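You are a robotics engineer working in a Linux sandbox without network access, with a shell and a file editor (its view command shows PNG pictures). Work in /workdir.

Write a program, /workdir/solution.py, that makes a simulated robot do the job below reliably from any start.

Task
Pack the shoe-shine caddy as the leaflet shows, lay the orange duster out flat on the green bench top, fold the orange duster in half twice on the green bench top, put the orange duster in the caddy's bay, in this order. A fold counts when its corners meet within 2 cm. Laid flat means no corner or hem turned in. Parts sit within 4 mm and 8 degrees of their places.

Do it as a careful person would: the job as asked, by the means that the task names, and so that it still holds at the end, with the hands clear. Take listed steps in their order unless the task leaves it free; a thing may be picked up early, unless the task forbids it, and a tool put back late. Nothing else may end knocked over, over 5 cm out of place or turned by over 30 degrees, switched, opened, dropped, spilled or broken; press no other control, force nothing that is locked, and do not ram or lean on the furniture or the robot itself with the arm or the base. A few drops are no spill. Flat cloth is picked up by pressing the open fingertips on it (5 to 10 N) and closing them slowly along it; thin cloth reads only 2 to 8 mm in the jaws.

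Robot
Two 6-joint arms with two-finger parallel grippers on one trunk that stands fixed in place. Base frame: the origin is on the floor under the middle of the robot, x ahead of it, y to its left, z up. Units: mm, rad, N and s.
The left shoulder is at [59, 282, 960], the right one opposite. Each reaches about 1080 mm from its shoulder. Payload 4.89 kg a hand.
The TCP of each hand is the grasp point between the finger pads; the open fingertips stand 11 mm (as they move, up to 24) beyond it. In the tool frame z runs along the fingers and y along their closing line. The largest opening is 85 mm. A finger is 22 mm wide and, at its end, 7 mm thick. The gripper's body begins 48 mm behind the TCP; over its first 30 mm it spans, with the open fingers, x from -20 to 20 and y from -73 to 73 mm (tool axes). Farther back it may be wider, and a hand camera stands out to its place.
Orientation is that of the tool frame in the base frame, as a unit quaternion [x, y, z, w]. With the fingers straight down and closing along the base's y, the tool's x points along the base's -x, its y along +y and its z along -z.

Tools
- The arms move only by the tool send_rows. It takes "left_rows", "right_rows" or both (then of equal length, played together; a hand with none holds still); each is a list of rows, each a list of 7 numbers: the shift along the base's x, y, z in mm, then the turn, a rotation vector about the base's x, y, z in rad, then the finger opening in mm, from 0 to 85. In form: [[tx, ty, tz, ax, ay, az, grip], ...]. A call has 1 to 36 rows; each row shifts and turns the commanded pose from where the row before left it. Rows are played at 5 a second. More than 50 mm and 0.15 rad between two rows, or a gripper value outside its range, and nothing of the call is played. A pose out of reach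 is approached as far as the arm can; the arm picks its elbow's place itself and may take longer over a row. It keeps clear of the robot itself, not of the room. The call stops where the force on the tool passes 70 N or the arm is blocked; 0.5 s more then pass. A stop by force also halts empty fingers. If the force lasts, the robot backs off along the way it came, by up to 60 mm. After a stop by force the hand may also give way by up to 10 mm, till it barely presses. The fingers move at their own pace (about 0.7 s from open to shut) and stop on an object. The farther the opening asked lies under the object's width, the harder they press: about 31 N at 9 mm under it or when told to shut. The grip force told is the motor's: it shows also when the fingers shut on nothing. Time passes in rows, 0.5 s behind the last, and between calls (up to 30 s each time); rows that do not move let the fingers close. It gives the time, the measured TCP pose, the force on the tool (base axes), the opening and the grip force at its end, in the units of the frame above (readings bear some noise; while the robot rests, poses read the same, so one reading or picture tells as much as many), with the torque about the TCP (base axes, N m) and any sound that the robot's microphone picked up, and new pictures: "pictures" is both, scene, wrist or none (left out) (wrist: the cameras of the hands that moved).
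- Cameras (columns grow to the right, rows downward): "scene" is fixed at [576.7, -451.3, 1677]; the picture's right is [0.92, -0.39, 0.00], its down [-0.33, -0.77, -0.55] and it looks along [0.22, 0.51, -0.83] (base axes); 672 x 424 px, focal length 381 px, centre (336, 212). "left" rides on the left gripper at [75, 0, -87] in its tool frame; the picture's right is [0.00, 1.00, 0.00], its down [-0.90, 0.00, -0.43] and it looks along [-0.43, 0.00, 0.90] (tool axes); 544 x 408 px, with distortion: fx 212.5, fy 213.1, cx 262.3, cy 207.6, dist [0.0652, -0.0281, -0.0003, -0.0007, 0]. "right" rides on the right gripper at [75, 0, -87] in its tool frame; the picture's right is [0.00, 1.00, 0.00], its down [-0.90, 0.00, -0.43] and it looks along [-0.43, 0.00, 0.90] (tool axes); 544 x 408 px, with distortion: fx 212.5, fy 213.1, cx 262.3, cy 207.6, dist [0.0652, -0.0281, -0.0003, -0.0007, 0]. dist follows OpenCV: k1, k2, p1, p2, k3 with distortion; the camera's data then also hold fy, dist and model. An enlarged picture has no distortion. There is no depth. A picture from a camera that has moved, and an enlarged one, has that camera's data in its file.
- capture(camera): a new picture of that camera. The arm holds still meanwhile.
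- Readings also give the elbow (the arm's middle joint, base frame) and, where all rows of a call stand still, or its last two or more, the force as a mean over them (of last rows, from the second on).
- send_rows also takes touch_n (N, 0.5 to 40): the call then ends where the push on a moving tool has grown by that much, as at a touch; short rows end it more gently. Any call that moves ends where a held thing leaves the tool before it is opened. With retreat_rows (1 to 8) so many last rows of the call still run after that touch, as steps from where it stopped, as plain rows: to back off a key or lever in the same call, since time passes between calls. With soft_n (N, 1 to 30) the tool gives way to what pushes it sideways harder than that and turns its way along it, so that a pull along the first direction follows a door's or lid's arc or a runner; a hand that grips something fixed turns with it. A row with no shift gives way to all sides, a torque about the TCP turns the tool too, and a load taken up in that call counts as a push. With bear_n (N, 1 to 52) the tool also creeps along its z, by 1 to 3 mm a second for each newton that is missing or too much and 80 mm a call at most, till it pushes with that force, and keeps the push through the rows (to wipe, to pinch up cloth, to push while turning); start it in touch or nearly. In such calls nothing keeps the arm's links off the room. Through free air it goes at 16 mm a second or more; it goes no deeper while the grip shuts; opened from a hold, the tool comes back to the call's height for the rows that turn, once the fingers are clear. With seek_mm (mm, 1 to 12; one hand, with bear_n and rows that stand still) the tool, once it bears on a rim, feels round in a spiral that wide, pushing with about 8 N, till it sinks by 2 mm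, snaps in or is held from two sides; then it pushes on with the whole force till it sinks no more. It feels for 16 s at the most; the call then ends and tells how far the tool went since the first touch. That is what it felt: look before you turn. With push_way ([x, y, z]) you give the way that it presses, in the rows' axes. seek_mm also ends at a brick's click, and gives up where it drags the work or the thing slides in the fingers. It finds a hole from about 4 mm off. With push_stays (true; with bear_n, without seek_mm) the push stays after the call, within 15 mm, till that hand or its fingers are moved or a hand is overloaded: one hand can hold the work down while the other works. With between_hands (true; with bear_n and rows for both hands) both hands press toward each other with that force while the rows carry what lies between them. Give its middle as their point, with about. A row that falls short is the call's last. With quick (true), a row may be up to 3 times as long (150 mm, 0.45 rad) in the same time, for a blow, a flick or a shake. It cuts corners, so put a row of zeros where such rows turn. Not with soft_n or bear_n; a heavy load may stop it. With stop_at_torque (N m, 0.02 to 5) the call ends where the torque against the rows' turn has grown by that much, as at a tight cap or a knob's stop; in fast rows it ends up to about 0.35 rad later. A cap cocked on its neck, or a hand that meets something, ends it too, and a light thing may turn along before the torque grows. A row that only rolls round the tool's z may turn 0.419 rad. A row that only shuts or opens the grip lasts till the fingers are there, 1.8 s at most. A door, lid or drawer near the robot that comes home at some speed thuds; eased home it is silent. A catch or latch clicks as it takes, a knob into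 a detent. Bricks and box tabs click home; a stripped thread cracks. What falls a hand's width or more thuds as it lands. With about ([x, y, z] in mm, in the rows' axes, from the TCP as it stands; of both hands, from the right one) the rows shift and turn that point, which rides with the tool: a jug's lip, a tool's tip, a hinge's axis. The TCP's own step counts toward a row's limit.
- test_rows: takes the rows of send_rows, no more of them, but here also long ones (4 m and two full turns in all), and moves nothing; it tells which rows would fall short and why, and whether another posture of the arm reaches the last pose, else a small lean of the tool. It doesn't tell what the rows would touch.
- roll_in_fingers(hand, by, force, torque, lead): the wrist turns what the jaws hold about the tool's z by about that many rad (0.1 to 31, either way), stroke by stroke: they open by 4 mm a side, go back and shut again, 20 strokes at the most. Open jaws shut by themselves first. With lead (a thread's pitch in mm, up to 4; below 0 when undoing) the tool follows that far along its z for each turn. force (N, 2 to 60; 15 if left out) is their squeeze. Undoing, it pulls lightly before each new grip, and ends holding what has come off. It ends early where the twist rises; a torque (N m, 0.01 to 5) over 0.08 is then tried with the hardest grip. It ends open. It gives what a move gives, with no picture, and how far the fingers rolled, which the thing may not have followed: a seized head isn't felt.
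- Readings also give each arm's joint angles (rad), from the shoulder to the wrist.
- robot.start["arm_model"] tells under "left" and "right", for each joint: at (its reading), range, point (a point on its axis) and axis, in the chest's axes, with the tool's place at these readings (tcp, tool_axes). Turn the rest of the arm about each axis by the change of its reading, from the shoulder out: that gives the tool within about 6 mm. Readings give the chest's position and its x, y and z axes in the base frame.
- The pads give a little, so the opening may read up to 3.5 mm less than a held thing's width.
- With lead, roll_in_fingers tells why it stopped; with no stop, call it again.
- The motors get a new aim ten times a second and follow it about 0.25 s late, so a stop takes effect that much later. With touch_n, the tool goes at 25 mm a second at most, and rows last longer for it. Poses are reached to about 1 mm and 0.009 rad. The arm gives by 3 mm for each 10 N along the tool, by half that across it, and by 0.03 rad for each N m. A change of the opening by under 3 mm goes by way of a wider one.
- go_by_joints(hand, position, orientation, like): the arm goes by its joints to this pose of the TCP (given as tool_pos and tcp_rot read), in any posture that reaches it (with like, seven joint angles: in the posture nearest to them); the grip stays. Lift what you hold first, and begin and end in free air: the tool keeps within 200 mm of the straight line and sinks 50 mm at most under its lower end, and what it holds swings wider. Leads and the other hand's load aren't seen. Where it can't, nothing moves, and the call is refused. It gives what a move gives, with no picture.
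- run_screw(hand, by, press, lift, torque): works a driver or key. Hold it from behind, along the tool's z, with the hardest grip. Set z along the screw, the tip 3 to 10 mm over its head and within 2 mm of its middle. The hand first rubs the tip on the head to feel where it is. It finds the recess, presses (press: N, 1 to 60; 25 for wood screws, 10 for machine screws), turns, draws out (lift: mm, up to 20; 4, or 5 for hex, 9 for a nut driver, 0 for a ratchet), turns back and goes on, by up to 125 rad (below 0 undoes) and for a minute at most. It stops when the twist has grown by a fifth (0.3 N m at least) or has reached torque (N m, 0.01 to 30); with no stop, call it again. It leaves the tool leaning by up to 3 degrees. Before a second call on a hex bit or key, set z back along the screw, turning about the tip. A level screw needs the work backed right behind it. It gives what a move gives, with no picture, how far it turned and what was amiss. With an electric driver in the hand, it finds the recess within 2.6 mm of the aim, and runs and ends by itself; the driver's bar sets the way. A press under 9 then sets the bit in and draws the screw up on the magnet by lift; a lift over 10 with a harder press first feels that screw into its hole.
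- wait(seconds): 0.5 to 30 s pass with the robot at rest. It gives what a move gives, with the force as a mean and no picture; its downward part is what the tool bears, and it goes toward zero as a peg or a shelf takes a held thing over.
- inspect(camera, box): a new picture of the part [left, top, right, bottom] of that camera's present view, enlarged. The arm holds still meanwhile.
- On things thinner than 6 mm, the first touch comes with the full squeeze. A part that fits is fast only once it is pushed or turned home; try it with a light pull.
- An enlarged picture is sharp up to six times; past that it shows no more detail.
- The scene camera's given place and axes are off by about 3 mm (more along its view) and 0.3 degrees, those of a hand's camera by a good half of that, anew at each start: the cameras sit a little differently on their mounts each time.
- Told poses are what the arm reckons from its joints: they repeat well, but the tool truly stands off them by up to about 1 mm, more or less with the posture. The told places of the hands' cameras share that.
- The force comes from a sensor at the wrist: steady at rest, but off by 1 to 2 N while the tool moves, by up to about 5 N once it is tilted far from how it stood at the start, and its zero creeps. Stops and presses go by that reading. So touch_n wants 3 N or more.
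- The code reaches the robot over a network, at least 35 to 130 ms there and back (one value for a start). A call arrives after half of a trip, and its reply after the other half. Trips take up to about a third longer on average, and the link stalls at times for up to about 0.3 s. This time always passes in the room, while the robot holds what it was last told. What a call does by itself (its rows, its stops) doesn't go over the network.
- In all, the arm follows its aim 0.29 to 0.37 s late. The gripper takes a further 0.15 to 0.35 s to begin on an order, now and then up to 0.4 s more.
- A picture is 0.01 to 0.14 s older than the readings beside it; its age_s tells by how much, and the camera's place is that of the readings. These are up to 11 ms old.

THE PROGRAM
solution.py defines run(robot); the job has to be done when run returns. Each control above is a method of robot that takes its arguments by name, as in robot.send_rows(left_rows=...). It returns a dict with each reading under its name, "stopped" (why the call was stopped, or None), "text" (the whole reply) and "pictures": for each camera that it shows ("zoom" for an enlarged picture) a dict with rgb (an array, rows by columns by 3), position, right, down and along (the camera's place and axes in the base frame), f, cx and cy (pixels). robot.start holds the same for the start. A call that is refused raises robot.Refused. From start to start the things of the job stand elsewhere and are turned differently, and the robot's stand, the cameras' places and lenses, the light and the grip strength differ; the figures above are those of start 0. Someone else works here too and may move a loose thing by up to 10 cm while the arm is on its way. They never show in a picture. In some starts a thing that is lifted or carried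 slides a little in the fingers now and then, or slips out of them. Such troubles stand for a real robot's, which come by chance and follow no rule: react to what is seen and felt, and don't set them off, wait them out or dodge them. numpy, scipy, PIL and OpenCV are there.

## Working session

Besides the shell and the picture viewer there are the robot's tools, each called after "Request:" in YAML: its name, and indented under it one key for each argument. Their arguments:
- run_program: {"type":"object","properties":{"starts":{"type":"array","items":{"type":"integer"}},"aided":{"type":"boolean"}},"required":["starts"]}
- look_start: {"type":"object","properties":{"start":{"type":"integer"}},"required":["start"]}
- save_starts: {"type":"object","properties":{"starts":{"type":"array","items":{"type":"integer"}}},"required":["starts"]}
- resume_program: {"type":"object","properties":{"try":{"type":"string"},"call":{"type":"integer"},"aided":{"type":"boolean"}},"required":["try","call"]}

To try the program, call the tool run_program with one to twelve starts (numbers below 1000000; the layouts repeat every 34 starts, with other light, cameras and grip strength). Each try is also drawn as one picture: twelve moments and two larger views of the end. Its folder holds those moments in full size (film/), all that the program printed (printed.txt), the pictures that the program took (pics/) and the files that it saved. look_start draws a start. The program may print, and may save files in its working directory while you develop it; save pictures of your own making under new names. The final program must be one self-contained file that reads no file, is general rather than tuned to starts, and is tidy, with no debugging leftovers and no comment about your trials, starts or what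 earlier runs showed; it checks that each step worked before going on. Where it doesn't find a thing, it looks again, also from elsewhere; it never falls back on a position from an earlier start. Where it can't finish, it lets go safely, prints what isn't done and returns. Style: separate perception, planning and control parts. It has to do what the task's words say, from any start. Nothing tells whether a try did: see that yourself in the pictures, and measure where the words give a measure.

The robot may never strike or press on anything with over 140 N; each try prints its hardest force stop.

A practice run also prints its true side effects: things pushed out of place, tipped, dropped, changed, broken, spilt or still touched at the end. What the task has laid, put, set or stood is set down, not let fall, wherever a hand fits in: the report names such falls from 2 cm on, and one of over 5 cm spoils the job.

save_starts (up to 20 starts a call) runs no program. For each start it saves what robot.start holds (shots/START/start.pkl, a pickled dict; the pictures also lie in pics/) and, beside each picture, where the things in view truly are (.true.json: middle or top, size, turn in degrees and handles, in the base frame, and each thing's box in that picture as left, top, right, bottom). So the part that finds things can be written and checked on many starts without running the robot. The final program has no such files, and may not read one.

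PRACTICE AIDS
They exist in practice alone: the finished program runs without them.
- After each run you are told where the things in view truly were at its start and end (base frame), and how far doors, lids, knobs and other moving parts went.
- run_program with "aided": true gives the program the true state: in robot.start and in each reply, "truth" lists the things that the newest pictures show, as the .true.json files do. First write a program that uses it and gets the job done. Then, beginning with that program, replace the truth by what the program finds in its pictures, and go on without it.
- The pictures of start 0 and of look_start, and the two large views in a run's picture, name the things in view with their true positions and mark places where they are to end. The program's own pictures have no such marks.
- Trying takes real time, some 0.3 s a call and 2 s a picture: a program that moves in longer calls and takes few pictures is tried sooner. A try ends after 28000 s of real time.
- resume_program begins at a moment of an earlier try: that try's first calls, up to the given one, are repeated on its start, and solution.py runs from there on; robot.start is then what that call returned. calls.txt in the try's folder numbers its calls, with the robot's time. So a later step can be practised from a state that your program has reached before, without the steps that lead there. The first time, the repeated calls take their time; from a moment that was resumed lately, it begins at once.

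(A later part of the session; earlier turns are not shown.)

```bash
cd /workdir; cat src/c2_z_stray.py src/d_arm.py; cat exp/c0.py exp/v.py exp/c1.py exp/rs.py exp/x1.py
```

```text
# ======================================================================================
# Perception: a part that has slipped or fallen, and may lie anyhow
# ======================================================================================

def tone_odds(sight, tone, spread):
    return np.exp(-0.5 * (((sight.tones - np.float32(tone)) / np.float32(spread)) ** 2).sum(2))


def distractions(sight, scene):
    """A mask of the pixels that show the fingers, the leaflet, the duster or what is off the bench."""
    ground = sight.on_plane(np.dstack(np.indices(sight.size)).swapaxes(0, 1), BENCH_Z)
    mask = sight.hidden | ~scene.on_bench(ground[..., :2], 5)
    for frame, piece in scene.leaflet:
        sight.cover(mask, out_of(frame, piece.grown(10).corners))
    cloth = ground[largest_patch(ndimage.binary_closing(sight.likeness["orange"] > 0.6, iterations=3))]
    if len(cloth) * ((sight.origin[2] - BENCH_Z) / sight.focal[0]) ** 2 > 5000:
        sight.cover(mask, cloth[::20])
    return mask


def colour_gains(sight, scene, part):
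    """For each colour of a part, how much each pixel speaks for it rather than for what lies under it.
    A colour counts for nothing where a known thing has it."""
    odds = {name: np.exp(-0.5 * colour_misfit(sight.tones, name)) for name in COLOURS}
    for name, shaded in SHADED.items():
        odds[name] += tone_odds(sight, shaded, (0.5, 0.09, 0.14))
    total = sum(odds.values()) + 1e-3
    unknown = distractions(sight, scene)
    known = {name: unknown.copy() for name in (*COLOURS, "metal")}
    for frame, piece in scene.things(but=part):
        sight.cover(known["wood"] if frame is scene.caddy else unknown, out_of(frame, piece.corners))
    for one in scene.parts:
        sight.cover(known[one.colour], out_of(scene.seat(one), replace(one.kind.foot, high=0).corners))
        for piece, paint in one.kind.coat(one.colour) if one is not part and scene.frame_of(one) is not None else ():
            sight.cover(known[paint], out_of(scene.frame_of(one), piece.corners))

    def gain(paint):
        if paint == "metal":
            return tone_odds(sight, METAL, (0.55, 0.09, 0.075)) * (1 - (known["cream"] | known["metal"])) - 0.1
        under = odds["green"] + odds["orange"] + odds["wood"] * (paint != "wood")
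        return (odds[paint] * (1 - known[paint]) - under * (1 - unknown)) / total

    return {paint: gain(paint) for _, paint in part.kind.coat(part.colour)}


def any_colour(gain):
    """How much each pixel speaks for one of a part's colours. Wood is too common to count."""
    return np.maximum.reduce([image for paint, image in gain.items() if paint != "wood"])


def paint_judge(sights, gains, part, near):
    """A function that tells how well a part at a frame near some point would account for its colours in the sights."""
    coat, shrink = part.kind.coat(part.colour), 3
    corners = np.array([piece.corners for piece, _ in coat] + [part.kind.foot.grown(7).corners])
    area = len(sights) * part.kind.size[0] * part.kind.cap.high
    shares = [[cv2.resize(image, None, fx=1 / shrink, fy=1 / shrink, interpolation=cv2.INTER_AREA)
               * (shrink * (near - sight.origin) @ sight.axes[2] / sight.focal[0]) ** 2 / area
               for image in (*(gain[paint] for _, paint in coat), -np.maximum(any_colour(gain), 0))]
              for sight, gain in zip(sights, gains)]

    def merit(frame):
        total, points = 0.0, out_of(frame, corners)
        for sight, images in zip(sights, shares):
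            pixels = np.round(16 * ((sight.project(points) + 0.5) / shrink - 0.5)).astype(np.int32)
            labels = np.zeros(images[0].shape, np.uint8)
            from_above = into(frame, sight.origin)[2] > part.kind.middle[2]
            for i in (len(coat), *range(len(coat))[::1 if from_above else -1]):
                cv2.fillConvexPoly(labels, cv2.convexHull(pixels[i]), i + 1, shift=4)
            total += sum(image[labels == i + 1].sum() for i, image in enumerate(images))
        return total

    return merit


def colour_cores(sights, gains, xy, reach):
    """The points within reach of xy where the sights agree on showing a part's colours, the clearest first."""
    grid = Grid(xy - reach, xy + reach, 4.0)
    points = np.array([grid.points(BENCH_Z + z) for z in range(8, 80, 4)])
    level = points.reshape(len(points), -1, 3)
    shown = np.mean([sight.sample(any_colour(gain), level) for sight, gain in zip(sights, gains)], 0)
    shown = ndimage.uniform_filter(shown.reshape(points.shape[:3]), 5, mode="constant")
    peaks = (shown == ndimage.maximum_filter(shown, (39, 25, 25))) & (shown > 0.05)
    note("cores", None, np.c_[points[peaks], shown[peaks]])
    return points[peaks][np.argsort(-shown[peaks])]


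def rolled(kind, middle, yaw, roll):
    """The frame of a part that is rolled from upright about its x."""
    return frame_at(middle, yaw) @ frame_at(turn=(roll, 0, 0)) @ frame_at(-kind.middle)


def settled(kind, frame):
    """The frame made exactly upright if it is nearly so, else given a level x if the part is round."""
    middle, tilt = out_of(frame, kind.middle), tilt_of(frame)
    if tilt < 0.06:
        return rolled(kind, middle, yaw_of(frame), 0)
    return rolled(kind, middle, angle_of(frame[:2, 2]) + np.pi / 2, tilt) if kind.round else frame


def resting_frames(scene, kind, frame):
    """The frames close to this one in which the part would rest flat on the bench, the caddy or a hole's floor."""
    middle, yaw = out_of(frame, kind.middle), yaw_of(settled(kind, frame))
    top = scene.floor_at(middle)
    for roll in np.arange(4) * np.pi / 2:
        half = kind.foot.half_width if abs(np.sin(roll)) > 0.5 else kind.middle[2]
        for floor in {top, min(top, BENCH_Z + CADDY_FLOOR)}:
            if abs(floor + half - middle[2]) < 12:
                yield rolled(kind, at(middle, floor + half), yaw, roll)


def is_propped(scene, part, frame):
    """Whether a part at this frame would touch something that rises above its lowest point."""
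    body = out_of(frame, skin(part.kind.foot, 6))
    return any(where[2, 3] + piece.high > body[:, 2].min() + 3 and piece.distance(into(where, body)).min() < 4
               for where, piece in scene.things(but=part))


def faces_shown(sights, points, outward):
    """The tones at the points of a flat face, from each sight that shows it well."""
    return [sight.sample(sight.tones, points) for sight in sights
            if unit(sight.origin - points[0, 0]) @ outward > 0.55 and sight.shows(points).all()]


def marks_shown(sights, kind, frame):
    """How far the marks that tell a part's top from its other faces bear a frame out, from -1 to 1:
    the gold ring on a tin's lid; a pot's low label; the groove along a brush's flank and the highlights on its back."""
    if kind is TIN:
        rings = np.array([Prism.disc(radius, 0, 0).rim(kind.cap.high) for radius in np.arange(13, 22, 0.5)])
        marks = [np.median(np.linalg.norm(face - np.median(face, 0), axis=2).max(0)) / 0.25
                 for face in faces_shown(sights, out_of(frame, rings), frame[:3, 2])]
    elif kind is POT:
        marks = []
        for sight in sights:
            eye = into(frame, sight.origin) - kind.middle
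            lines = np.array([[at(17 * turn2(turn) @ unit(eye[:2]), z) for turn in (-0.4, 0, 0.4)] for z in (13, 16, 30.5, 33.5)])
            if abs(unit(eye)[2]) < 0.95 and sight.shows(out_of(frame, lines)).all():
                label, bare = sight.sample(sight.tones[..., 0], out_of(frame, lines)).reshape(2, -1).mean(1)
                marks.append(1 + 2 * (label - bare))
    elif kind is BRUSH and abs(frame[2, 2]) < 0.75:
        side = np.sign(frame[2, 1])
        flank = Grid((-46, 2), (46, 34), 0.5).points(14 * side)[..., [0, 2, 1]]
        marks = []
        for face in faces_shown(sights, out_of(frame, flank), side * frame[:3, 1]):
            groove = np.median(ndimage.black_tophat(face[..., 0], 9)[:, 24:42].max(1)) / 0.12
            bristles, back = (np.percentile(half, 99.5) for half in np.split(ndimage.white_tophat(face[..., 0], 9), 2, 1))
            marks.append(min(groove, 1.5) + np.tanh(2 * (back - bristles)) * (groove > 1))
    else:
        return -1.0 * (kind is BRUSH and frame[2, 2] < 0)
    return float(np.clip(np.mean(marks) - 1, -1, 1)) if marks else 0.0


def fit_stray(sights, gains, scene, part, core):
    """The best frame for a part that lies anyhow at a point, how well its colours fit and the share of outline found."""
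    kind = part.kind
    merit = paint_judge(sights, gains, part, core)
    steps = np.array([1, 1, 1, 0.035, 0.035, 1e-4 if kind.round else 0.035])

    def moved(frame, values):
        return frame @ frame_at(kind.middle + values[:3], turn=values[3:]) @ frame_at(-kind.middle)

    def climb(frame, size, tries):
        simplex = np.vstack([np.zeros(6), np.diag(size * steps)])
        best = optimize.minimize(lambda values: -merit(moved(frame, values)), np.zeros(6), method="Nelder-Mead",
                                 options=dict(initial_simplex=simplex, maxfev=tries))
        return moved(frame, best.x)

    def sharpen(frame):
        values, found = fit_outlines(sights, lambda values, _: moved(frame, values), 3 * steps, kind.pieces)
        return moved(frame, values), found

    def slide(frame):
        values, found = fit_outlines(sights, lambda values, _: frame_at(values[3] * UP) @ nudged(frame, *values[:3]),
                                     (6, 6, 0.15, 1.5), kind.pieces)
        return nudged(frame, *values[:3]), found

    def score(fit):
        return 0.6 * merit(fit[0]) + fit[1] + 0.3 * marks_shown(sights, kind, fit[0])

    turns = (0.3, 0, 0), (np.pi / 2, 0, 0), (np.pi - 0.3, 0, 0) if kind.round else (0, 1.3, 0)
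    frames = [frame_at(core, yaw) @ frame_at(turn=turn) @ frame_at(-kind.middle) for turn in turns for yaw in np.arange(8) * np.pi / 4]
    frames = sorted((climb(frame, 8, 150) for frame in frames), key=merit)[-6:]
    frames = sorted((climb(frame, 4, 300) for frame in frames), key=merit)
    frames += [frames[-1] @ rolled(kind, kind.middle, 0, roll) for roll in np.array([2, 1, 3][:1 if kind.round else 3]) * np.pi / 2]
    free = max(map(sharpen, frames), key=score)
    flat = max(map(slide, resting_frames(scene, kind, free[0])), key=score, default=free)
    frame, found = free if is_propped(scene, part, free[0]) and score(free) > score(flat) + 0.08 else flat
    return settled(kind, frame), merit(frame), found


def stray_spots(sights, scene, part, xy):
    """Where a part might lie in the wider surroundings of xy, the likeliest spots first."""
    gains = [colour_gains(sight, scene, part) for sight in sights]
    return colour_cores(sights, gains, xy, 220)[:3, :2] if sights else []


def find_stray(sights, scene, part, xy):
    """The frame of a part that lies anyhow close to xy, or None."""
    gains = [colour_gains(sight, scene, part) for sight in sights]
    cores = colour_cores(sights, gains, xy, 45)[:2] if len(sights) > 1 else []
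    fits = [fit_stray(sights, gains, scene, part, core) for core in cores]
    note("stray", part, sights, xy, fits)
    return next((frame for frame, merit, found in fits if merit > 0.15 and found + 0.3 * min(merit, 1) > 0.64), None)

# ======================================================================================
# Planning: the arms' reach
# ======================================================================================

class Arm:
    """Closed-form kinematics of one arm, in the elbow-up posture that it starts in."""

    def __init__(self, start, hand):
        model = start["arm_model"][hand]
        points = np.array(model["point"]) + np.array(start["chest position"])
        axes = np.array(model["axis"], float)
        self.side = axes[0, 2]
        self.base = points[0]
        across = unit(axes[1]) * self.side

        def span(a, b):
            step = points[b] - points[a]
            return np.linalg.norm(step - (step @ across) * across)

        self.upper, self.fore, self.wrist_drop = span(1, 3), span(3, 4), 100.0
        self.offset = (points[5] - points[0]) @ across
        tool_z = np.array(model["tool_axes"])[2]
        tcp = np.array(model["tcp"]) + np.array(start["chest position"])
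        self.tool = (tcp - points[5]) @ tool_z
        self.limits = np.array(model["range"])[[0, 1, 3, 4, 5, 6]]

    @lru_cache(maxsize=16)
    def solve(self, pose):
        """Joint angles and joint places for a pose, or None where it is out of reach."""
        rot = pose.rot
        wrist = pose.pos - self.tool * rot[:, 2]
        level = (wrist - self.base)[:2] * [1, self.side]
        radius = np.linalg.norm(level)
        if radius < self.offset + 20:
            return None
        pan = angle_of(level) - np.arcsin(self.offset / radius)
        out = np.array([np.cos(pan), self.side * np.sin(pan), 0.0])
        across = np.array([-np.sin(pan), self.side * np.cos(pan), 0.0])
        pitch = np.arctan2(-rot[:, 2] @ out, -rot[2, 2])
        link = np.cos(pitch) * out - np.sin(pitch) * UP
        knuckle = wrist - self.wrist_drop * link
        ahead, height = (knuckle - self.base) @ out, knuckle[2] - self.base[2]
        reach = np.hypot(ahead, height)
        cosine = (reach ** 2 - self.upper ** 2 - self.fore ** 2) / (2 * self.upper * self.fore)
        if abs(cosine) > 1:
            return None
        elbow = np.arccos(cosine)
        lift = np.arctan2(ahead, height) - np.arctan2(self.fore * np.sin(elbow),
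                                                      self.upper + self.fore * cosine)
        roll = self.side * np.arctan2(np.cross(-link, rot[:, 0]) @ rot[:, 2], -link @ rot[:, 0])
        unleant = pan - self.side * pose.yaw
        joints = np.array([pan, lift, elbow, lift + elbow - pitch,
                           np.arccos(np.clip(rot[:, 2] @ across, -1, 1)),
                           unleant + wrap(roll - unleant)])
        bend = self.base + self.upper * (np.sin(lift) * out + np.cos(lift) * UP)
        places = [self.base + self.offset * across, bend + self.offset * across, bend,
                  knuckle - self.offset * across, knuckle, wrist]
        return joints, np.array(places)

    def reaches(self, pose):
        solved = self.solve(pose)
        if solved is None:
            return False
        spare = np.array([0.05, 0.05, 0.0, 0.05, 0.2, 0.05])
        joints = solved[0]
        within = (joints > self.limits[:, 0] + spare) & (joints < self.limits[:, 1] - spare)
        return bool(within.all() and 0.28 < joints[2] < self.limits[2, 1] - 0.12)

    def pose_from(self, reading, hand):
        """The TCP's pose in a reading, its yaw counted the way the last joint is wound."""
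        joints = reading[hand + "_joint angles"]
        rot = Rotation.from_quat(reading[hand + "_tcp_rot"]).as_matrix()
        return Pose.from_rot(reading[hand + "_tool_pos"], rot, self.side * (joints[0] - joints[6]))

SPY=PLACE=None; SEEN=[]; VERB=0; RNG=np.random.default_rng(START)
np.set_printoptions(precision=1,suppress=True,linewidth=200)
def own(): return np.array(SPY.truth['orange duster']['own_corners'])
def which(p):
    d=np.linalg.norm(own()[:,:2]-p[:2],axis=1); return f'{d.argmin()}' if d.min()<22 else '-'
def ints(a): return np.round(a).astype(int).tolist()
def gaps(way):
    C=own(); pairs=min(([(0,1),(2,3)],[(0,3),(1,2)]),key=lambda ps:sum(np.linalg.norm(C[i]-C[j]) for i,j in ps))
    out=[]
    for i,j in sorted(pairs,key=lambda p:-C[p[0],1]):
        v=(C[i]-C[j])*np.sign(C[i,2]-C[j,2]+1e-3); out.append(ints([v[:2]@way,v[:2]@left_of(way),v[2]]))
    return out
def spreadof(): C=own(); return f'SPREAD {np.linalg.norm(C[:,None]-C,axis=2).max():.0f} xy {np.linalg.norm(C[:,None,:2]-C[:,:2],axis=2).max():.0f}'
def packet(way,spine):
    C=own(); P=(C-C[C[:,2].argmin()])[np.argsort(C[:,2])]; return spreadof(),ints(np.c_[P[:,:2]@way,P[:,:2]@spine,P[:,2]][1:])
def cloth_note(tag,part=None,*a):
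    R=SPY; H=PLACE.hands; head=f"[{R.n}] {tag}"
    if tag=='seen':
        d=a[0]; t=R.truth['orange duster']; C=own(); SEEN.append((R.n,d.outline,t,PLACE.hands.mounts))
        if d.open: x=f"in {d.turned_in:.0f} true {ints(np.linalg.norm(C-np.roll(C,-1,0),axis=1)-270)} z {ints(C[:,2]-741)}"
        elif min(d.misfit(270,135),d.misfit(135,135))<25: x=f"{ints(np.r_[d.sides,d.diagonals])} top {t['top_z']}"
        else: x=' '.join(f'{which(k.tip)}:{k.score:.1f}' for k in d.corners[:4])
        print(head,f"{d.share:.2f}/{t['lies_open']}",x,'' if d.whole else 'CUT')
    elif tag=='plan': cloth_note.plan=' '.join(f"{h[0]}:{which(p.edge)}" for h,p in a[0].pinches.items())
    elif tag=='pinched': print(head,cloth_note.plan,*[f"w{H.width(h)} g{H.squeeze(h):.0f}" for h,p in a[0].pinches.items()])
    elif tag in('laid','lifted'): print(head,*[f"{h[0]} w{H.width(h)}" for h in a[0].pinches])
    elif tag=='flaw': print('    wipe',f"{np.degrees(wrap(angle_of(a[0].way)-a[1].yaw)):.0f}deg",ints([d for _,d in a[0].spots]))
    elif tag=='wiped' and VERB: print(head,H.force(a[0].holder),H.force(other(a[0].holder)),H.pose(other(a[0].holder)).pos)
    elif tag=='flat': print('FLAT')
    elif tag=='fold1': print('FOLD1',*gaps(a[0]))
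    elif tag=='fold2': print('FOLD2',*packet(*a))
    elif tag=='stowed':
        hd,d,F=a; (h,p),=hd.pinches.items(); w=-turn2(hd.paths[h][-1].yaw-hd.grips[h].yaw)@p.inward
        print('STOWED',*packet(w,left_of(w)),'wall',ints(BAY.side_distance(into(F.scene.caddy,np.c_[d.outline,0*d.outline[:,0]])).max()),'turn',ints(np.degrees(wrap(d.yaws[0]-yaw_of(F.scene.caddy),np.pi/2))))
        tip=d.tips[(d.tips@w).argmax()]; inw=unit(d.tips.mean(0)-tip)
        F.place.travel(h,hd.paths[h][-1].moved(70*UP),8.); F.cloth.pat(h,[tip+x*inw for x in (45,28,12)],757); F.look(8); print('PAT',*packet(w,left_of(w)))
note=cloth_note
REC=[]; CUR={}; BUDGET=[250,1300]
def state():
    t=SPY.truth['orange duster']; return dict(n=SPY.n,C=own(),open=t['lies_open'],top=t['top_z'])
def record(kind,**k): REC.append(dict(kind=kind,after=state(),**k)); pickle.dump(REC,open('rec.pkl','wb'))
def vnote(tag,part=None,*a):
    H=PLACE.hands
    if tag=='stowedx': pass
    elif tag=='turned': CUR.update(spine=a[1],width=CUR['w'])
    elif tag=='laid': CUR['w']=H.width(next(iter(a[0].paths))); cloth_note(tag,part,*a)
    elif tag=='neaten':
        d,way,length,F=a; rims,out=d.lanes(way); curls=[int(d.curl(r,out)) for r in rims]
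        if length>200: record('fold1',way=way); print('FOLD1',curls,*gaps(way))
        else: record('fold2',way=way,**CUR); print('FOLD2',curls if (rims[0]-rims[2])@CUR['spine']<0 else curls[::-1],*packet(way,CUR['spine']))
    elif tag=='stowed':
        hd,d,F,way,spine=a; (h,p),=hd.pinches.items(); T=turn2(hd.paths[h][-1].yaw-hd.grips[h].yaw); way,spine=T@way,T@spine
        def show(d): record('stow',way=way,spine=spine,corner=STOW['corner'],width=CUR['w']); print('STOWED',*packet(way,spine),'wall',ints(BAY.side_distance(into(F.scene.caddy,np.c_[d.outline,0*d.outline[:,0]])).max()),'turn',ints(np.degrees(wrap(d.yaws[0]-yaw_of(F.scene.caddy),np.pi/2))))
        show(d)
        if d.misfit(135,135)<40:
            tip=d.tips[(d.tips@(way-spine)).argmax()]; out=unit(tip-d.tips.mean(0))
            if not STOW['corner']: rims,o=d.lanes(-way); F.cloth.stroke_out(rims[1],o,0,757); show(F.look(8))
            F.cloth.stroke_out(tip-3*out,out,0,757); show(F.look(8))
    else:
        cloth_note(tag,part,*a)
        if tag=='seen' and (SPY.n>BUDGET[0] or time.time()-SPY.t0>BUDGET[1]): raise KeyError('budget')
note=vnote
def vary():
    STOW.update(corner=START in (1,3,5,7,10,16)); TURN.update(opening=42. if START in (1,2,5,6,10,14) else 48.); print(STOW['corner'],TURN['opening'])
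def cloth(place):
    try: Folder(place).finish()
    except KeyError as e: print(e)
def run(robot):
    global SPY,PLACE
    SPY=R=Spy(robot); PLACE=place=Workplace(R); vary()
    try:
        place.get_bearings(); place.calibrate('right'); place.calibrate('left'); cloth(place)
    except Trouble as e: print('GAVE UP',e)
    finally:
        pickle.dump(SEEN,open('seen.pkl','wb')); R.save(); print('real',time.time()-R.t0)
import json
def resume(robot,name):
    global SPY,PLACE,VERB
    VERB=1; SPY=R=Spy(robot); PLACE=place=Workplace(R); sc=place.scene; T={}; note.f=1
    for c in ('scene','left','right'):
        for t in json.load(open(f'/workdir/shots/{START%34}/pics/000_{c}.true.json'))['things']: T[t['name']]=t
    b=np.array(T['green bench top']['top']); sc.bench=b[:2]-[355,695]; sc.caddy=frame_at((b[0]-135,b[1]-110,740),0)
    f=frame_at((b[0]+140,b[1]-40,740)); sc.leaflet=[(f@frame_at(turn=(0,LEAFLET_SLOPE,0)),Prism.box((0,90),(-250,250),(0,305)))]
    S=pickle.load(open(f'/workdir/runs/{name}/seen.pkl','rb')); place.hands.mounts=S[0][3]
    F=Folder(place); F.site=next(find_sites(place.arms,sc,F.expected)); return F
def heights(): return 'z',(own()[:,2]-741).astype(int),'sides',np.linalg.norm(own()-np.roll(own(),-1,0),axis=1).astype(int)
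def run(robot):
    try: experiment(robot)
    except Trouble as e: print('GAVE UP',e)
    finally: pickle.dump(SEEN,open('seen.pkl','wb')); SPY.save(); print('real',time.time()-SPY.t0)
def pop():
    L=open('/workdir/tmp/queue.txt').read().split('\n'); open('/workdir/tmp/queue.txt','w').write('\n'.join(L[1:])); print('VARIANT',L[0]); return eval(L[0])
def pic(H,h,box=(162,125,362,275)): H.sight(h,box)
def experiment(robot):
    V=pop(); STOW.update(V)
    F=resume(robot,f'067_start{START}'); N={7:109,10:124,16:178,3:185,4:189,14:162,2:198}[START]
    r=[r for r in pickle.load(open(f'/workdir/runs/067_start{START}/rec.pkl','rb')) if r['after']['n']==N][0]
    way,spine=r['way'],r['spine']; o=[x for x in pickle.load(open(f'/workdir/runs/067_start{START}/seen.pkl','rb')) if x[0]==N][0][1]
    order=np.argsort(r['after']['C'][:,2]); d=Duster(o); CUR['w']=0; H=F.hands
    hd=plan_stow(F.arms,F.scene,d,way-spine); (h,p),=hd.pinches.items(); C=F.cloth; T=[np.eye(2)]
    def show(tag,look=False):
        if look: F.look(8)
        else: SPY.capture(camera='scene'); T[0]=turn2(H.pose(h).yaw-hd.grips[h].yaw)
        P=own()[order]; P=P-(P[0] if look else tip_of(H.pose(h)))
        print(tag,spreadof(),*ints(np.c_[P[:,:2]@T[0]@way,P[:,:2]@T[0]@spine,P[:,2]]),f'w{H.width(h)}')
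    P=r['after']['C'][order]; P=P-P[0]; print('before',order,*ints(np.c_[P[:,:2]@way,P[:,:2]@spine,P[:,2]]))
    C.take(hd); show('pinched')
    if V.get('inplace'):
        base=H.pose(h); C.carry({h:[base.moved(at(8*p.inward,35))]},step=15); show('lifted')
        C.unpinch(hd); F.expected=d.middle; show('DOWN',True); record('fold2',way=way,corner=V); return
    C.carry({h:hd.paths[h][:6]},step=25); show('hang')
    C.carry({h:hd.paths[h][6:]},step=25); show('laid')
    C.unpinch(hd)
    F.expected=out_of(F.scene.caddy,at(BAY.middle,0))[:2]
    show('STOWED',True); record('stow',way=T[0]@way,corner=V)
```

```bash
cd /workdir; cat src/f_cloth_plan.py
```

```text
# ======================================================================================
# Planning: the duster
# ======================================================================================

SIDES = {"left": 1.0, "right": -1.0}
CLOTH_Z = BENCH_Z + 2
ROLL_TILL = 24.0


def fingers_at(arm, point, yaw, width=0.0, lean=(0.0, 0.0), level=False):
    """The pose with the fingertips at a point, leant outward no more than the reach asks for; or None.
    With level, it leans only so that both fingertips stay equally high."""
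    outward = unit((point - arm.base)[:2])
    way = heading(yaw) * np.sign(heading(yaw) @ outward) if level else outward
    for extra in np.arange(0, 0.62 if level else 1.1, 0.05):
        pose = Pose(np.zeros(3), yaw, lean + extra * way)
        low_corner = FINGER_HALF * abs(pose.rot[2, 0]) * UP
        pose = pose.moved(point + low_corner - fingertip(width) * pose.rot[:, 2])
        if arm.reaches(pose) and arm.solve(pose)[0][2] > 0.42:
            return pose
    return None


def tip_of(pose, width=0.0):
    return pose.pos + fingertip(width) * pose.rot[:, 2]


def paths_are_clear(arms, scene, paths, width, margin=4.0):
    """Whether hands that go through their poses in step keep clear of each other and of the things."""
    if any(pose is None for path in paths.values() for pose in path):
        return False
    fixed = [(frame, piece) for frame, piece in scene.things() + scene.room() + [TRUNK] if piece not in (BENCH_TOP, BAY)]
    for poses in zip(*paths.values()):
        poses = dict(zip(paths, poses))
        for hand, pose in poses.items():
            second = arms[other(hand)]
            pieces = arm_pieces(second, poses.get(other(hand)) or parked_pose(second, scene))
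            crowded = np.linalg.norm((pose.pos - second.base)[:2]) < 315
            if crowded or clearance(arms[hand], pose, width, fixed + pieces) < margin:
                return False
    return True


def leaning_cost(paths):
    return sum(max(pose.lean @ pose.lean for pose in path) for path in paths.values())


@dataclass(frozen=True, eq=False)
class Pinch:
    """A hold on the duster: the jaws close along `inward`, from a hem or fold at `edge` into the cloth."""
    edge: np.ndarray
    inward: np.ndarray
    opening: float = 36.0
    outside: float = 0.0  # how far beyond the edge the outer pad comes down
    force: float = 7.0
    step: float = 0.0  # how much lower the outer fingertip has to be, to touch the bench beside a stack
    z: float = CLOTH_Z

    def roll(self, opening):
        return self.step / (max(opening, ROLL_TILL) + 7)

    @property
    def taken(self):
        """The length of cloth that ends up between the pads."""
        return self.opening - self.outside

    def poses(self, arm):
        """The poses that set the open fingertips on it, the camera on one side or the other."""
        point = at(self.edge + (self.opening / 2 - self.outside) * self.inward, self.z)
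        yaws = (wound(arm, Pose(point, angle_of(self.inward) + turn)).yaw for turn in (np.pi / 2, -np.pi / 2))
        poses = (fingers_at(arm, point, yaw, self.opening, self.roll(self.opening) * self.inward, True) for yaw in yaws)
        return [pose for pose in poses if pose and hover(arm, pose)]


@dataclass
class Handling:
    """One hand or two pinch the duster and take it along their paths."""
    pinches: dict
    grips: dict
    paths: dict
    cost: float

    @property
    def force(self):
        return max(pinch.force for pinch in self.pinches.values())

    @property
    def way(self):
        return next(iter(self.pinches.values())).inward


def by_ease(plans):
    return sorted(filter(None, plans), key=lambda plan: plan.cost)


def easiest(plans):
    return next(iter(by_ease(plans)), None)


def best_handling(arms, scene, pinches, paths_for, width=0.0, near=None):
    """The easiest way to take these pinches along paths_for(grips), or None. It may be told where the hands are."""
    handlings = []
    for poses in itertools.product(*(pinch.poses(arms[hand]) for hand, pinch in pinches.items())):
        grips = dict(zip(pinches, poses))
        paths = paths_for(grips)
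        whole = {hand: [hover(arms[hand], grips[hand]), grips[hand], *paths[hand]] for hand in grips}
        if paths_are_clear(arms, scene, whole, max(width, *(pinch.opening for pinch in pinches.values()))):
            cost = sum(6 * grips[hand].lean @ grips[hand].lean + max(strain(arms[hand], pose) for pose in path) / 8
                       + (near[hand].turn_to(grips[hand]) + np.linalg.norm(near[hand].pos - grips[hand].pos) / 300 if near else 0)
                       for hand, path in whole.items())
            handlings.append(Handling(pinches, grips, paths, cost + leaning_cost(paths)))
    return easiest(handlings)


@dataclass(frozen=True, eq=False)
class Site:
    """A free square of the bench, on which the duster is drawn out."""
    middle: np.ndarray
    yaw: float

    # Where the fingertips pass as they draw it toward the robot: ahead of the middle, and over the bench.
    DRAW = ((185, 285), (110, 215), (30, 130), (-50, 55), (-110, 14))

    def point(self, ahead, left, height):
        return at(self.middle + turn2(self.yaw) @ (ahead, left), BENCH_Z + height)

    def paths(self, arms, yaws, span, stations):
        """Each hand's poses through some stations, the two a span apart."""
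        return {hand: [fingers_at(arms[hand], self.point(ahead, SIDES[hand] * span / 2, height), yaw)
                       for ahead, height in stations] for hand, yaw in yaws.items()}


def find_sites(arms, scene, near):
    """Sites that both hands can work on, the best first; those beside `near` are liked better."""
    half = DUSTER_SIDE / 2
    rim = Prism(half, half, 0, 0).rim(0)[:, :2]
    rim = np.linspace(rim, np.roll(rim, 1, 0), 7).reshape(-1, 2)
    roomy = []
    for middle in Grid(scene.bench + half, scene.bench + BENCH_SIZE - half, 25.0).points(0)[..., :2].reshape(-1, 2):
        for yaw in (-0.5, -0.25, 0.0, 0.25, 0.5) if abs(middle[1]) < 520 and 400 < middle[0] < 900 else ():
            points = middle + rim @ turn2(yaw).T
            if scene.on_bench(points, 40).all():
                points = np.c_[points, np.full(len(points), BENCH_Z + 10)]
                room = min(piece.distance(into(frame, points)).min() for frame, piece in scene.things())
                if room > 35:
                    roomy.append((Site(middle, yaw), room))

    def cost(site, room):
        far = max(np.linalg.norm((site.point(half, SIDES[hand] * half, 0) - arms[hand].base)[:2]) for hand in HANDS)
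        close = min(np.linalg.norm((site.point(-half, y, 0) - arm.base)[:2]) for arm in arms.values() for y in (-half, 0, half))
        across = scene.side_of(site.middle) != scene.side_of(near)
        return ((max(far - 840, 0) / 100) ** 2 + (max(370 - close, 0) / 50) ** 2 + (max(90 - room, 0) / 50) ** 2
                + 1.5 * across + site.yaw ** 2)

    def workable(site):
        yaws = {hand: site.yaw - SIDES[hand] * np.pi / 2 for hand in HANDS}
        return paths_are_clear(arms, scene, site.paths(arms, yaws, DUSTER_SIDE, site.DRAW), 40, 15)

    def within_reach(site):
        corners = {hand: site.point(half + 10, SIDES[hand] * half, 0)[:2] for hand in HANDS}
        return all(Pinch(corner, unit(site.middle - corner)).poses(arms[hand]) for hand, corner in corners.items())

    sites = [site for site, _ in sorted(roomy, key=lambda one: cost(*one))]
    return filter(workable, itertools.chain(filter(within_reach, sites), sites))


def corner_pinches(corner, toward):
    """Pinches at a corner, the best first, each with the way of the hem that leads from it toward a point."""
    if corner.before @ corner.after > 0.5 or corner.score < 0.15:
        along = left_of(corner.inward) * np.sign(left_of(corner.inward) @ (toward - corner.tip))
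        return [(Pinch(corner.tip, corner.inward, opening), along) for opening in (44.0, 54.0)]
    hems = [turn2(turn) @ corner.inward for turn in (np.pi / 4, -np.pi / 4)]
    inward, along = sorted(hems, key=lambda hem: hem @ (toward - corner.tip))
    pinches = (Pinch(corner.tip + ALONG_HEM * along, inward), Pinch(corner.tip, corner.inward, 44.0),
               Pinch(corner.tip + ALONG_HEM * inward, along))
    return [(pinch, along) for pinch in pinches]


def plan_spread(arms, scene, site, left, right, misses):
    """Lift the duster by two corners till it hangs over the site, and draw it out there.
    A hand that has missed a corner tries another pinch."""
    pinches, hems = {}, {}
    for hand, corner, second in (("left", left, right), ("right", right, left)):
        within_reach = [one for one in corner_pinches(corner, second.tip) if one[0].poses(arms[hand])]
        if not within_reach:
            return None
        pinches[hand], hems[hand] = within_reach[misses[hand] % len(within_reach)]

    def paths_for(grips):
        tips = {hand: tip_of(pose)[:2] for hand, pose in grips.items()}
        middle, line = (tips["left"] + tips["right"]) / 2, tips["left"] - tips["right"]
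        turn = wrap(site.yaw + np.pi / 2 - angle_of(line))
        turns = {hand: turn + wrap(angle_of(line) - angle_of(-SIDES[hand] * hems[hand])) for hand in HANDS}
        goal = site.point(site.DRAW[0][0], 0, 0)[:2]
        lift = {hand: [fingers_at(arms[hand], at(middle + share * (goal - middle) + SIDES[hand] * turn2(share * turn) @ line / 2,
                                                 BENCH_Z + height), grips[hand].yaw + share * turns[hand])
                       for share, height in ((0, 60), (0.1, 200), (0.3, 290), (0.55, 300), (0.8, 300))] for hand in HANDS}
        draw = site.paths(arms, {hand: grips[hand].yaw + turns[hand] for hand in HANDS}, np.linalg.norm(line), site.DRAW)
        return {hand: lift[hand] + draw[hand] for hand in HANDS}

    return best_handling(arms, scene, pinches, paths_for)


def pair_promise(duster, a, b):
    """How likely two tips are to be the ends of one hem, and to leave the duster flat when spread."""
    distance = np.linalg.norm(a.tip - b.tip)
    if distance < 95:
        return 0.0
    ends = [np.linalg.norm(duster.outline - corner.tip, axis=1).argmin() for corner in (a, b)]
    around = abs(wrap(ends[0] - ends[1], len(duster.outline)))
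    one_hem = abs(around - DUSTER_SIDE) < 25 and distance > 0.85 * around
    return ((0.06 + a.score) * (0.06 + b.score) * min(distance / 180, 1.0)
            * (3.0 if one_hem else 0.05 if distance > DUSTER_SIDE + 15 else 1.0))


def plan_spreads(arms, scene, site, duster, misses):
    """Two-handed spreads that can be done, the most promising first. The far corners are liked best:
    they trailed in the last spread, and to draw the duster out by them turns it over."""
    def promise(a, b):
        trailing = np.clip(((a.tip + b.tip) / 2 - duster.middle) @ heading(site.yaw) / 130, -1, 1)
        return pair_promise(duster, a, b) * (1 + 0.4 * unit(a.tip - b.tip) @ across) * (8.0 if duster.open else 2.0) ** trailing

    across = left_of(heading(site.yaw))
    pairs = [(a, b) for a, b in itertools.permutations(duster.corners[:8], 2)
             if unit(a.tip - b.tip) @ across > -0.3 and promise(a, b) > 0]
    pairs.sort(key=lambda pair: -promise(*pair))
    beside = scene.side_of(duster.middle) == scene.side_of(site.middle)
    return filter(None, (plan_spread(arms, scene, site, *pair, misses) for pair in pairs[:24] if beside))


def plan_move(arms, scene, site, pinch):
    """Take the duster up with one hand and draw it out over the site, passing over the bay if need be."""
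    def handling(hand, aside):
        points = [at(pinch.edge, BENCH_Z + 80), at(pinch.edge, BENCH_Z + 330)]
        sides = scene.side_of(pinch.edge), scene.side_of(site.middle)
        if sides[0] != sides[1]:
            points += [out_of(scene.caddy, (-120, 190 * side, 400)) for side in (sides[0], 0, sides[1])]
        points += [site.point(ahead, aside * SIDES[hand], height) for ahead, height in ((70, 370), (20, 230), (-40, 110), (-110, 14))]
        pans = np.array([angle_of(point - arms[hand].base) for point in points])
        return best_handling(arms, scene, {hand: pinch}, lambda grips: {
            hand: [fingers_at(arms[hand], point, grips[hand].yaw + pan) for point, pan in zip(points, pans - pans[0])]})

    return easiest(handling(hand, aside) for hand in HANDS for aside in (0, 70))


def plan_lowering(arms, scene, site, hand, start):
    """Poses that lay down what hangs from a hand: on the site if it can, else close by, else none."""
    tip = tip_of(start)
    inward = unit((arms[hand].base - tip)[:2])
    goals = [site.point(-60, aside * SIDES[hand], 0) for aside in (0, 70, 130)] + [tip[:2] + 60 * inward, tip]
    paths = ([fingers_at(arms[hand], at(xy, z), start.yaw) for xy, z in
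              (((tip[:2] + goal[:2]) / 2, tip[2]), (goal, BENCH_Z + 70), (goal, scene.floor_at(goal) + 14))] for goal in goals)
    return next((path for path in paths if paths_are_clear(arms, scene, {hand: path}, 40)), [start])


STROKE = dict(shut=12.0, wide=84.0, clear=2.0, force=6.0)


def plan_strokes(arms, scene, rims, outward, near=None, z=CLOTH_Z):
    """Each hand holds the duster down with one fingertip while the other, just clear of it,
    strokes what is curled up or turned in out to a point of the rim; or None."""
    shut, wide = STROKE["shut"], STROKE["wide"]
    pinches = {hand: Pinch(rim, -outward, shut, shut - wide, STROKE["force"], step=-STROKE["clear"], z=z)
               for hand, rim in rims.items()}
    shift = at((wide - shut) / 2 * outward, fingertip(wide) - fingertip(shut))
    return best_handling(arms, scene, pinches, lambda grips: {hand: [grip.moved(shift)] for hand, grip in grips.items()}, wide, near)


def plan_stroke(arms, scene, rim, outward, z=CLOTH_Z, near=None):
    """One stroke by either hand, aslant if need be; or None."""
    plans = (easiest(plan_strokes(arms, scene, {hand: rim}, turn2(slant) @ outward, near, z) for hand in HANDS)
             for slant in (0, 0.4, -0.4, 0.8, -0.8))
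    return next(filter(None, plans), None)


def plan_turn(arms, scene, pinches, length, style):
    """Turn the pinched hem over like a page, to lie so far from where it is; or None."""
    def path(hand, grip):
        pinch = pinches[hand]
        radius = length / 2 - pinch.taken
        for share in np.linspace(0, 1, 9)[1:]:
            ahead = length / 2 - radius * np.cos(np.pi * share) - style["short"] * share
            height = style["low"] * share + style["high"] * radius * np.sin(np.pi * share)
            yield fingers_at(arms[hand], at(pinch.edge + ahead * pinch.inward, CLOTH_Z + height), grip.yaw,
                             lean=-style["pitch"] * share * pinch.inward)

    return best_handling(arms, scene, pinches, lambda grips: {hand: list(path(hand, grip)) for hand, grip in grips.items()})


FIRST = dict(opening=36.0, pitch=0.0, low=10.0, short=12.0, high=0.8)


def plan_first_fold(arms, scene, site, duster):
    """Both hands take the far corners over to the near ones, or else the other way.
    It is done in a way that leaves the second fold within reach; or None."""
    def handling(tips, hands):
        along, way = unit(tips[1] - tips[0]), unit(tips[2] + tips[3] - tips[0] - tips[1])
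        edges = tips[0] + ALONG_HEM * along, tips[1] - ALONG_HEM * along
        return plan_turn(arms, scene, {hand: Pinch(edge, way, FIRST["opening"]) for hand, edge in zip(hands, edges)}, DUSTER_SIDE, FIRST)

    def leads_on(fold):
        halved = Duster.oblong(duster.middle + DUSTER_SIDE / 4 * fold.way, fold.way, DUSTER_SIDE / 2, DUSTER_SIDE)
        return any(plan_second_folds(arms, scene, halved, -fold.way))

    folds = by_ease(handling(np.roll(duster.tips, first, 0), hands) for first in range(4) for hands in (HANDS, HANDS[::-1]))
    return next((fold for sense in (-1, 1) for fold in folds
                 if sense * fold.way @ heading(site.yaw) > 0.7 and leads_on(fold)), None)


TURN = dict(opening=48.0, outside=5.0, force=14.0, pitch=0.8, low=12.0, short=5.0, high=0.85, shift=12.0, step=2.0)


def plan_second_folds(arms, scene, duster, spine):
    """One hand takes both layers at a short end and turns it over.
    Gives the ways to do so that leave the bay within reach, the easiest first."""
    def handling(hand, start, end):
        pinch = Pinch(start + TURN["shift"] * spine, unit(end - start), TURN["opening"], TURN["outside"], TURN["force"], step=TURN["step"])
        return plan_turn(arms, scene, {hand: pinch}, np.linalg.norm(end - start), TURN)

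    def leads_on(fold):
        packet = Duster.oblong(duster.middle + DUSTER_SIDE / 4 * fold.way, spine, DUSTER_SIDE / 2, DUSTER_SIDE / 2)
        return plan_stow(arms, scene, packet, fold.way - spine)

    ends = duster.side_middles[int(duster.sides[1] < duster.sides[0])::2]
    return filter(leads_on, by_ease(easiest(handling(hand, *pair) for hand in HANDS) for pair in (ends, ends[::-1])))


STOW = dict(slant=0.9, opening=62.0, outside=6.0, force=12.0, step=3.0, end=35.0)


def plan_stow(arms, scene, duster, loose):
    """Pinch the folded duster where its four corners meet, on the side `loose`, carry it to the bay and draw it
    out there, square to the walls; or None."""
    middle = duster.tips.mean(0)
    tip = duster.tips[(duster.tips @ loose).argmax()]
    pinch = Pinch(tip, unit(middle - tip), STOW["opening"], STOW["outside"], STOW["force"], step=STOW["step"])
    held = tip + pinch.taken * pinch.inward
    hanging = ((duster.outline - held) @ pinch.inward).max()

    def handling(hand, turn, pitch):
        back = turn2(turn) @ pinch.inward
        end = out_of(scene.caddy, at(BAY.middle, 0))[:2] + (held - middle) @ pinch.inward * back
        draw = [at(end + STOW["slant"] * min(height - STOW["end"], hanging) * back, BENCH_Z + CADDY_FLOOR + height)
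                for height in (hanging + 75, hanging + 9, hanging / 2, STOW["end"])]
        lift = [at(held + ahead * pinch.inward, BENCH_Z + z)
                for ahead, z in ((5, 30), (0.3 * hanging, hanging), (0.3 * hanging, hanging + 90))]
        stations = list(zip([*lift, (lift[-1] + draw[0]) / 2, *draw], (0, 0, 0, 0.5, 1, 1, 1, 1), (0.1, 1, 1, 1, 1, 1, 0.5, 0.1)))
        return best_handling(arms, scene, {hand: pinch}, lambda grips: {
            hand: [fingers_at(arms[hand], point, grips[hand].yaw + share * turn, lean=-pitch * steep * turn2(share * turn) @ pinch.inward)
                   for point, share, steep in stations]})

    turns = wrap(yaw_of(scene.caddy) + np.arange(4) * np.pi / 2 - angle_of(duster.tips[1] - duster.tips[0]))
    plans = (easiest(handling(hand, turn, pitch) for hand in HANDS for turn in turns) for pitch in (0.8, 0.4, 0.0))
    return next(filter(None, plans), None)
```

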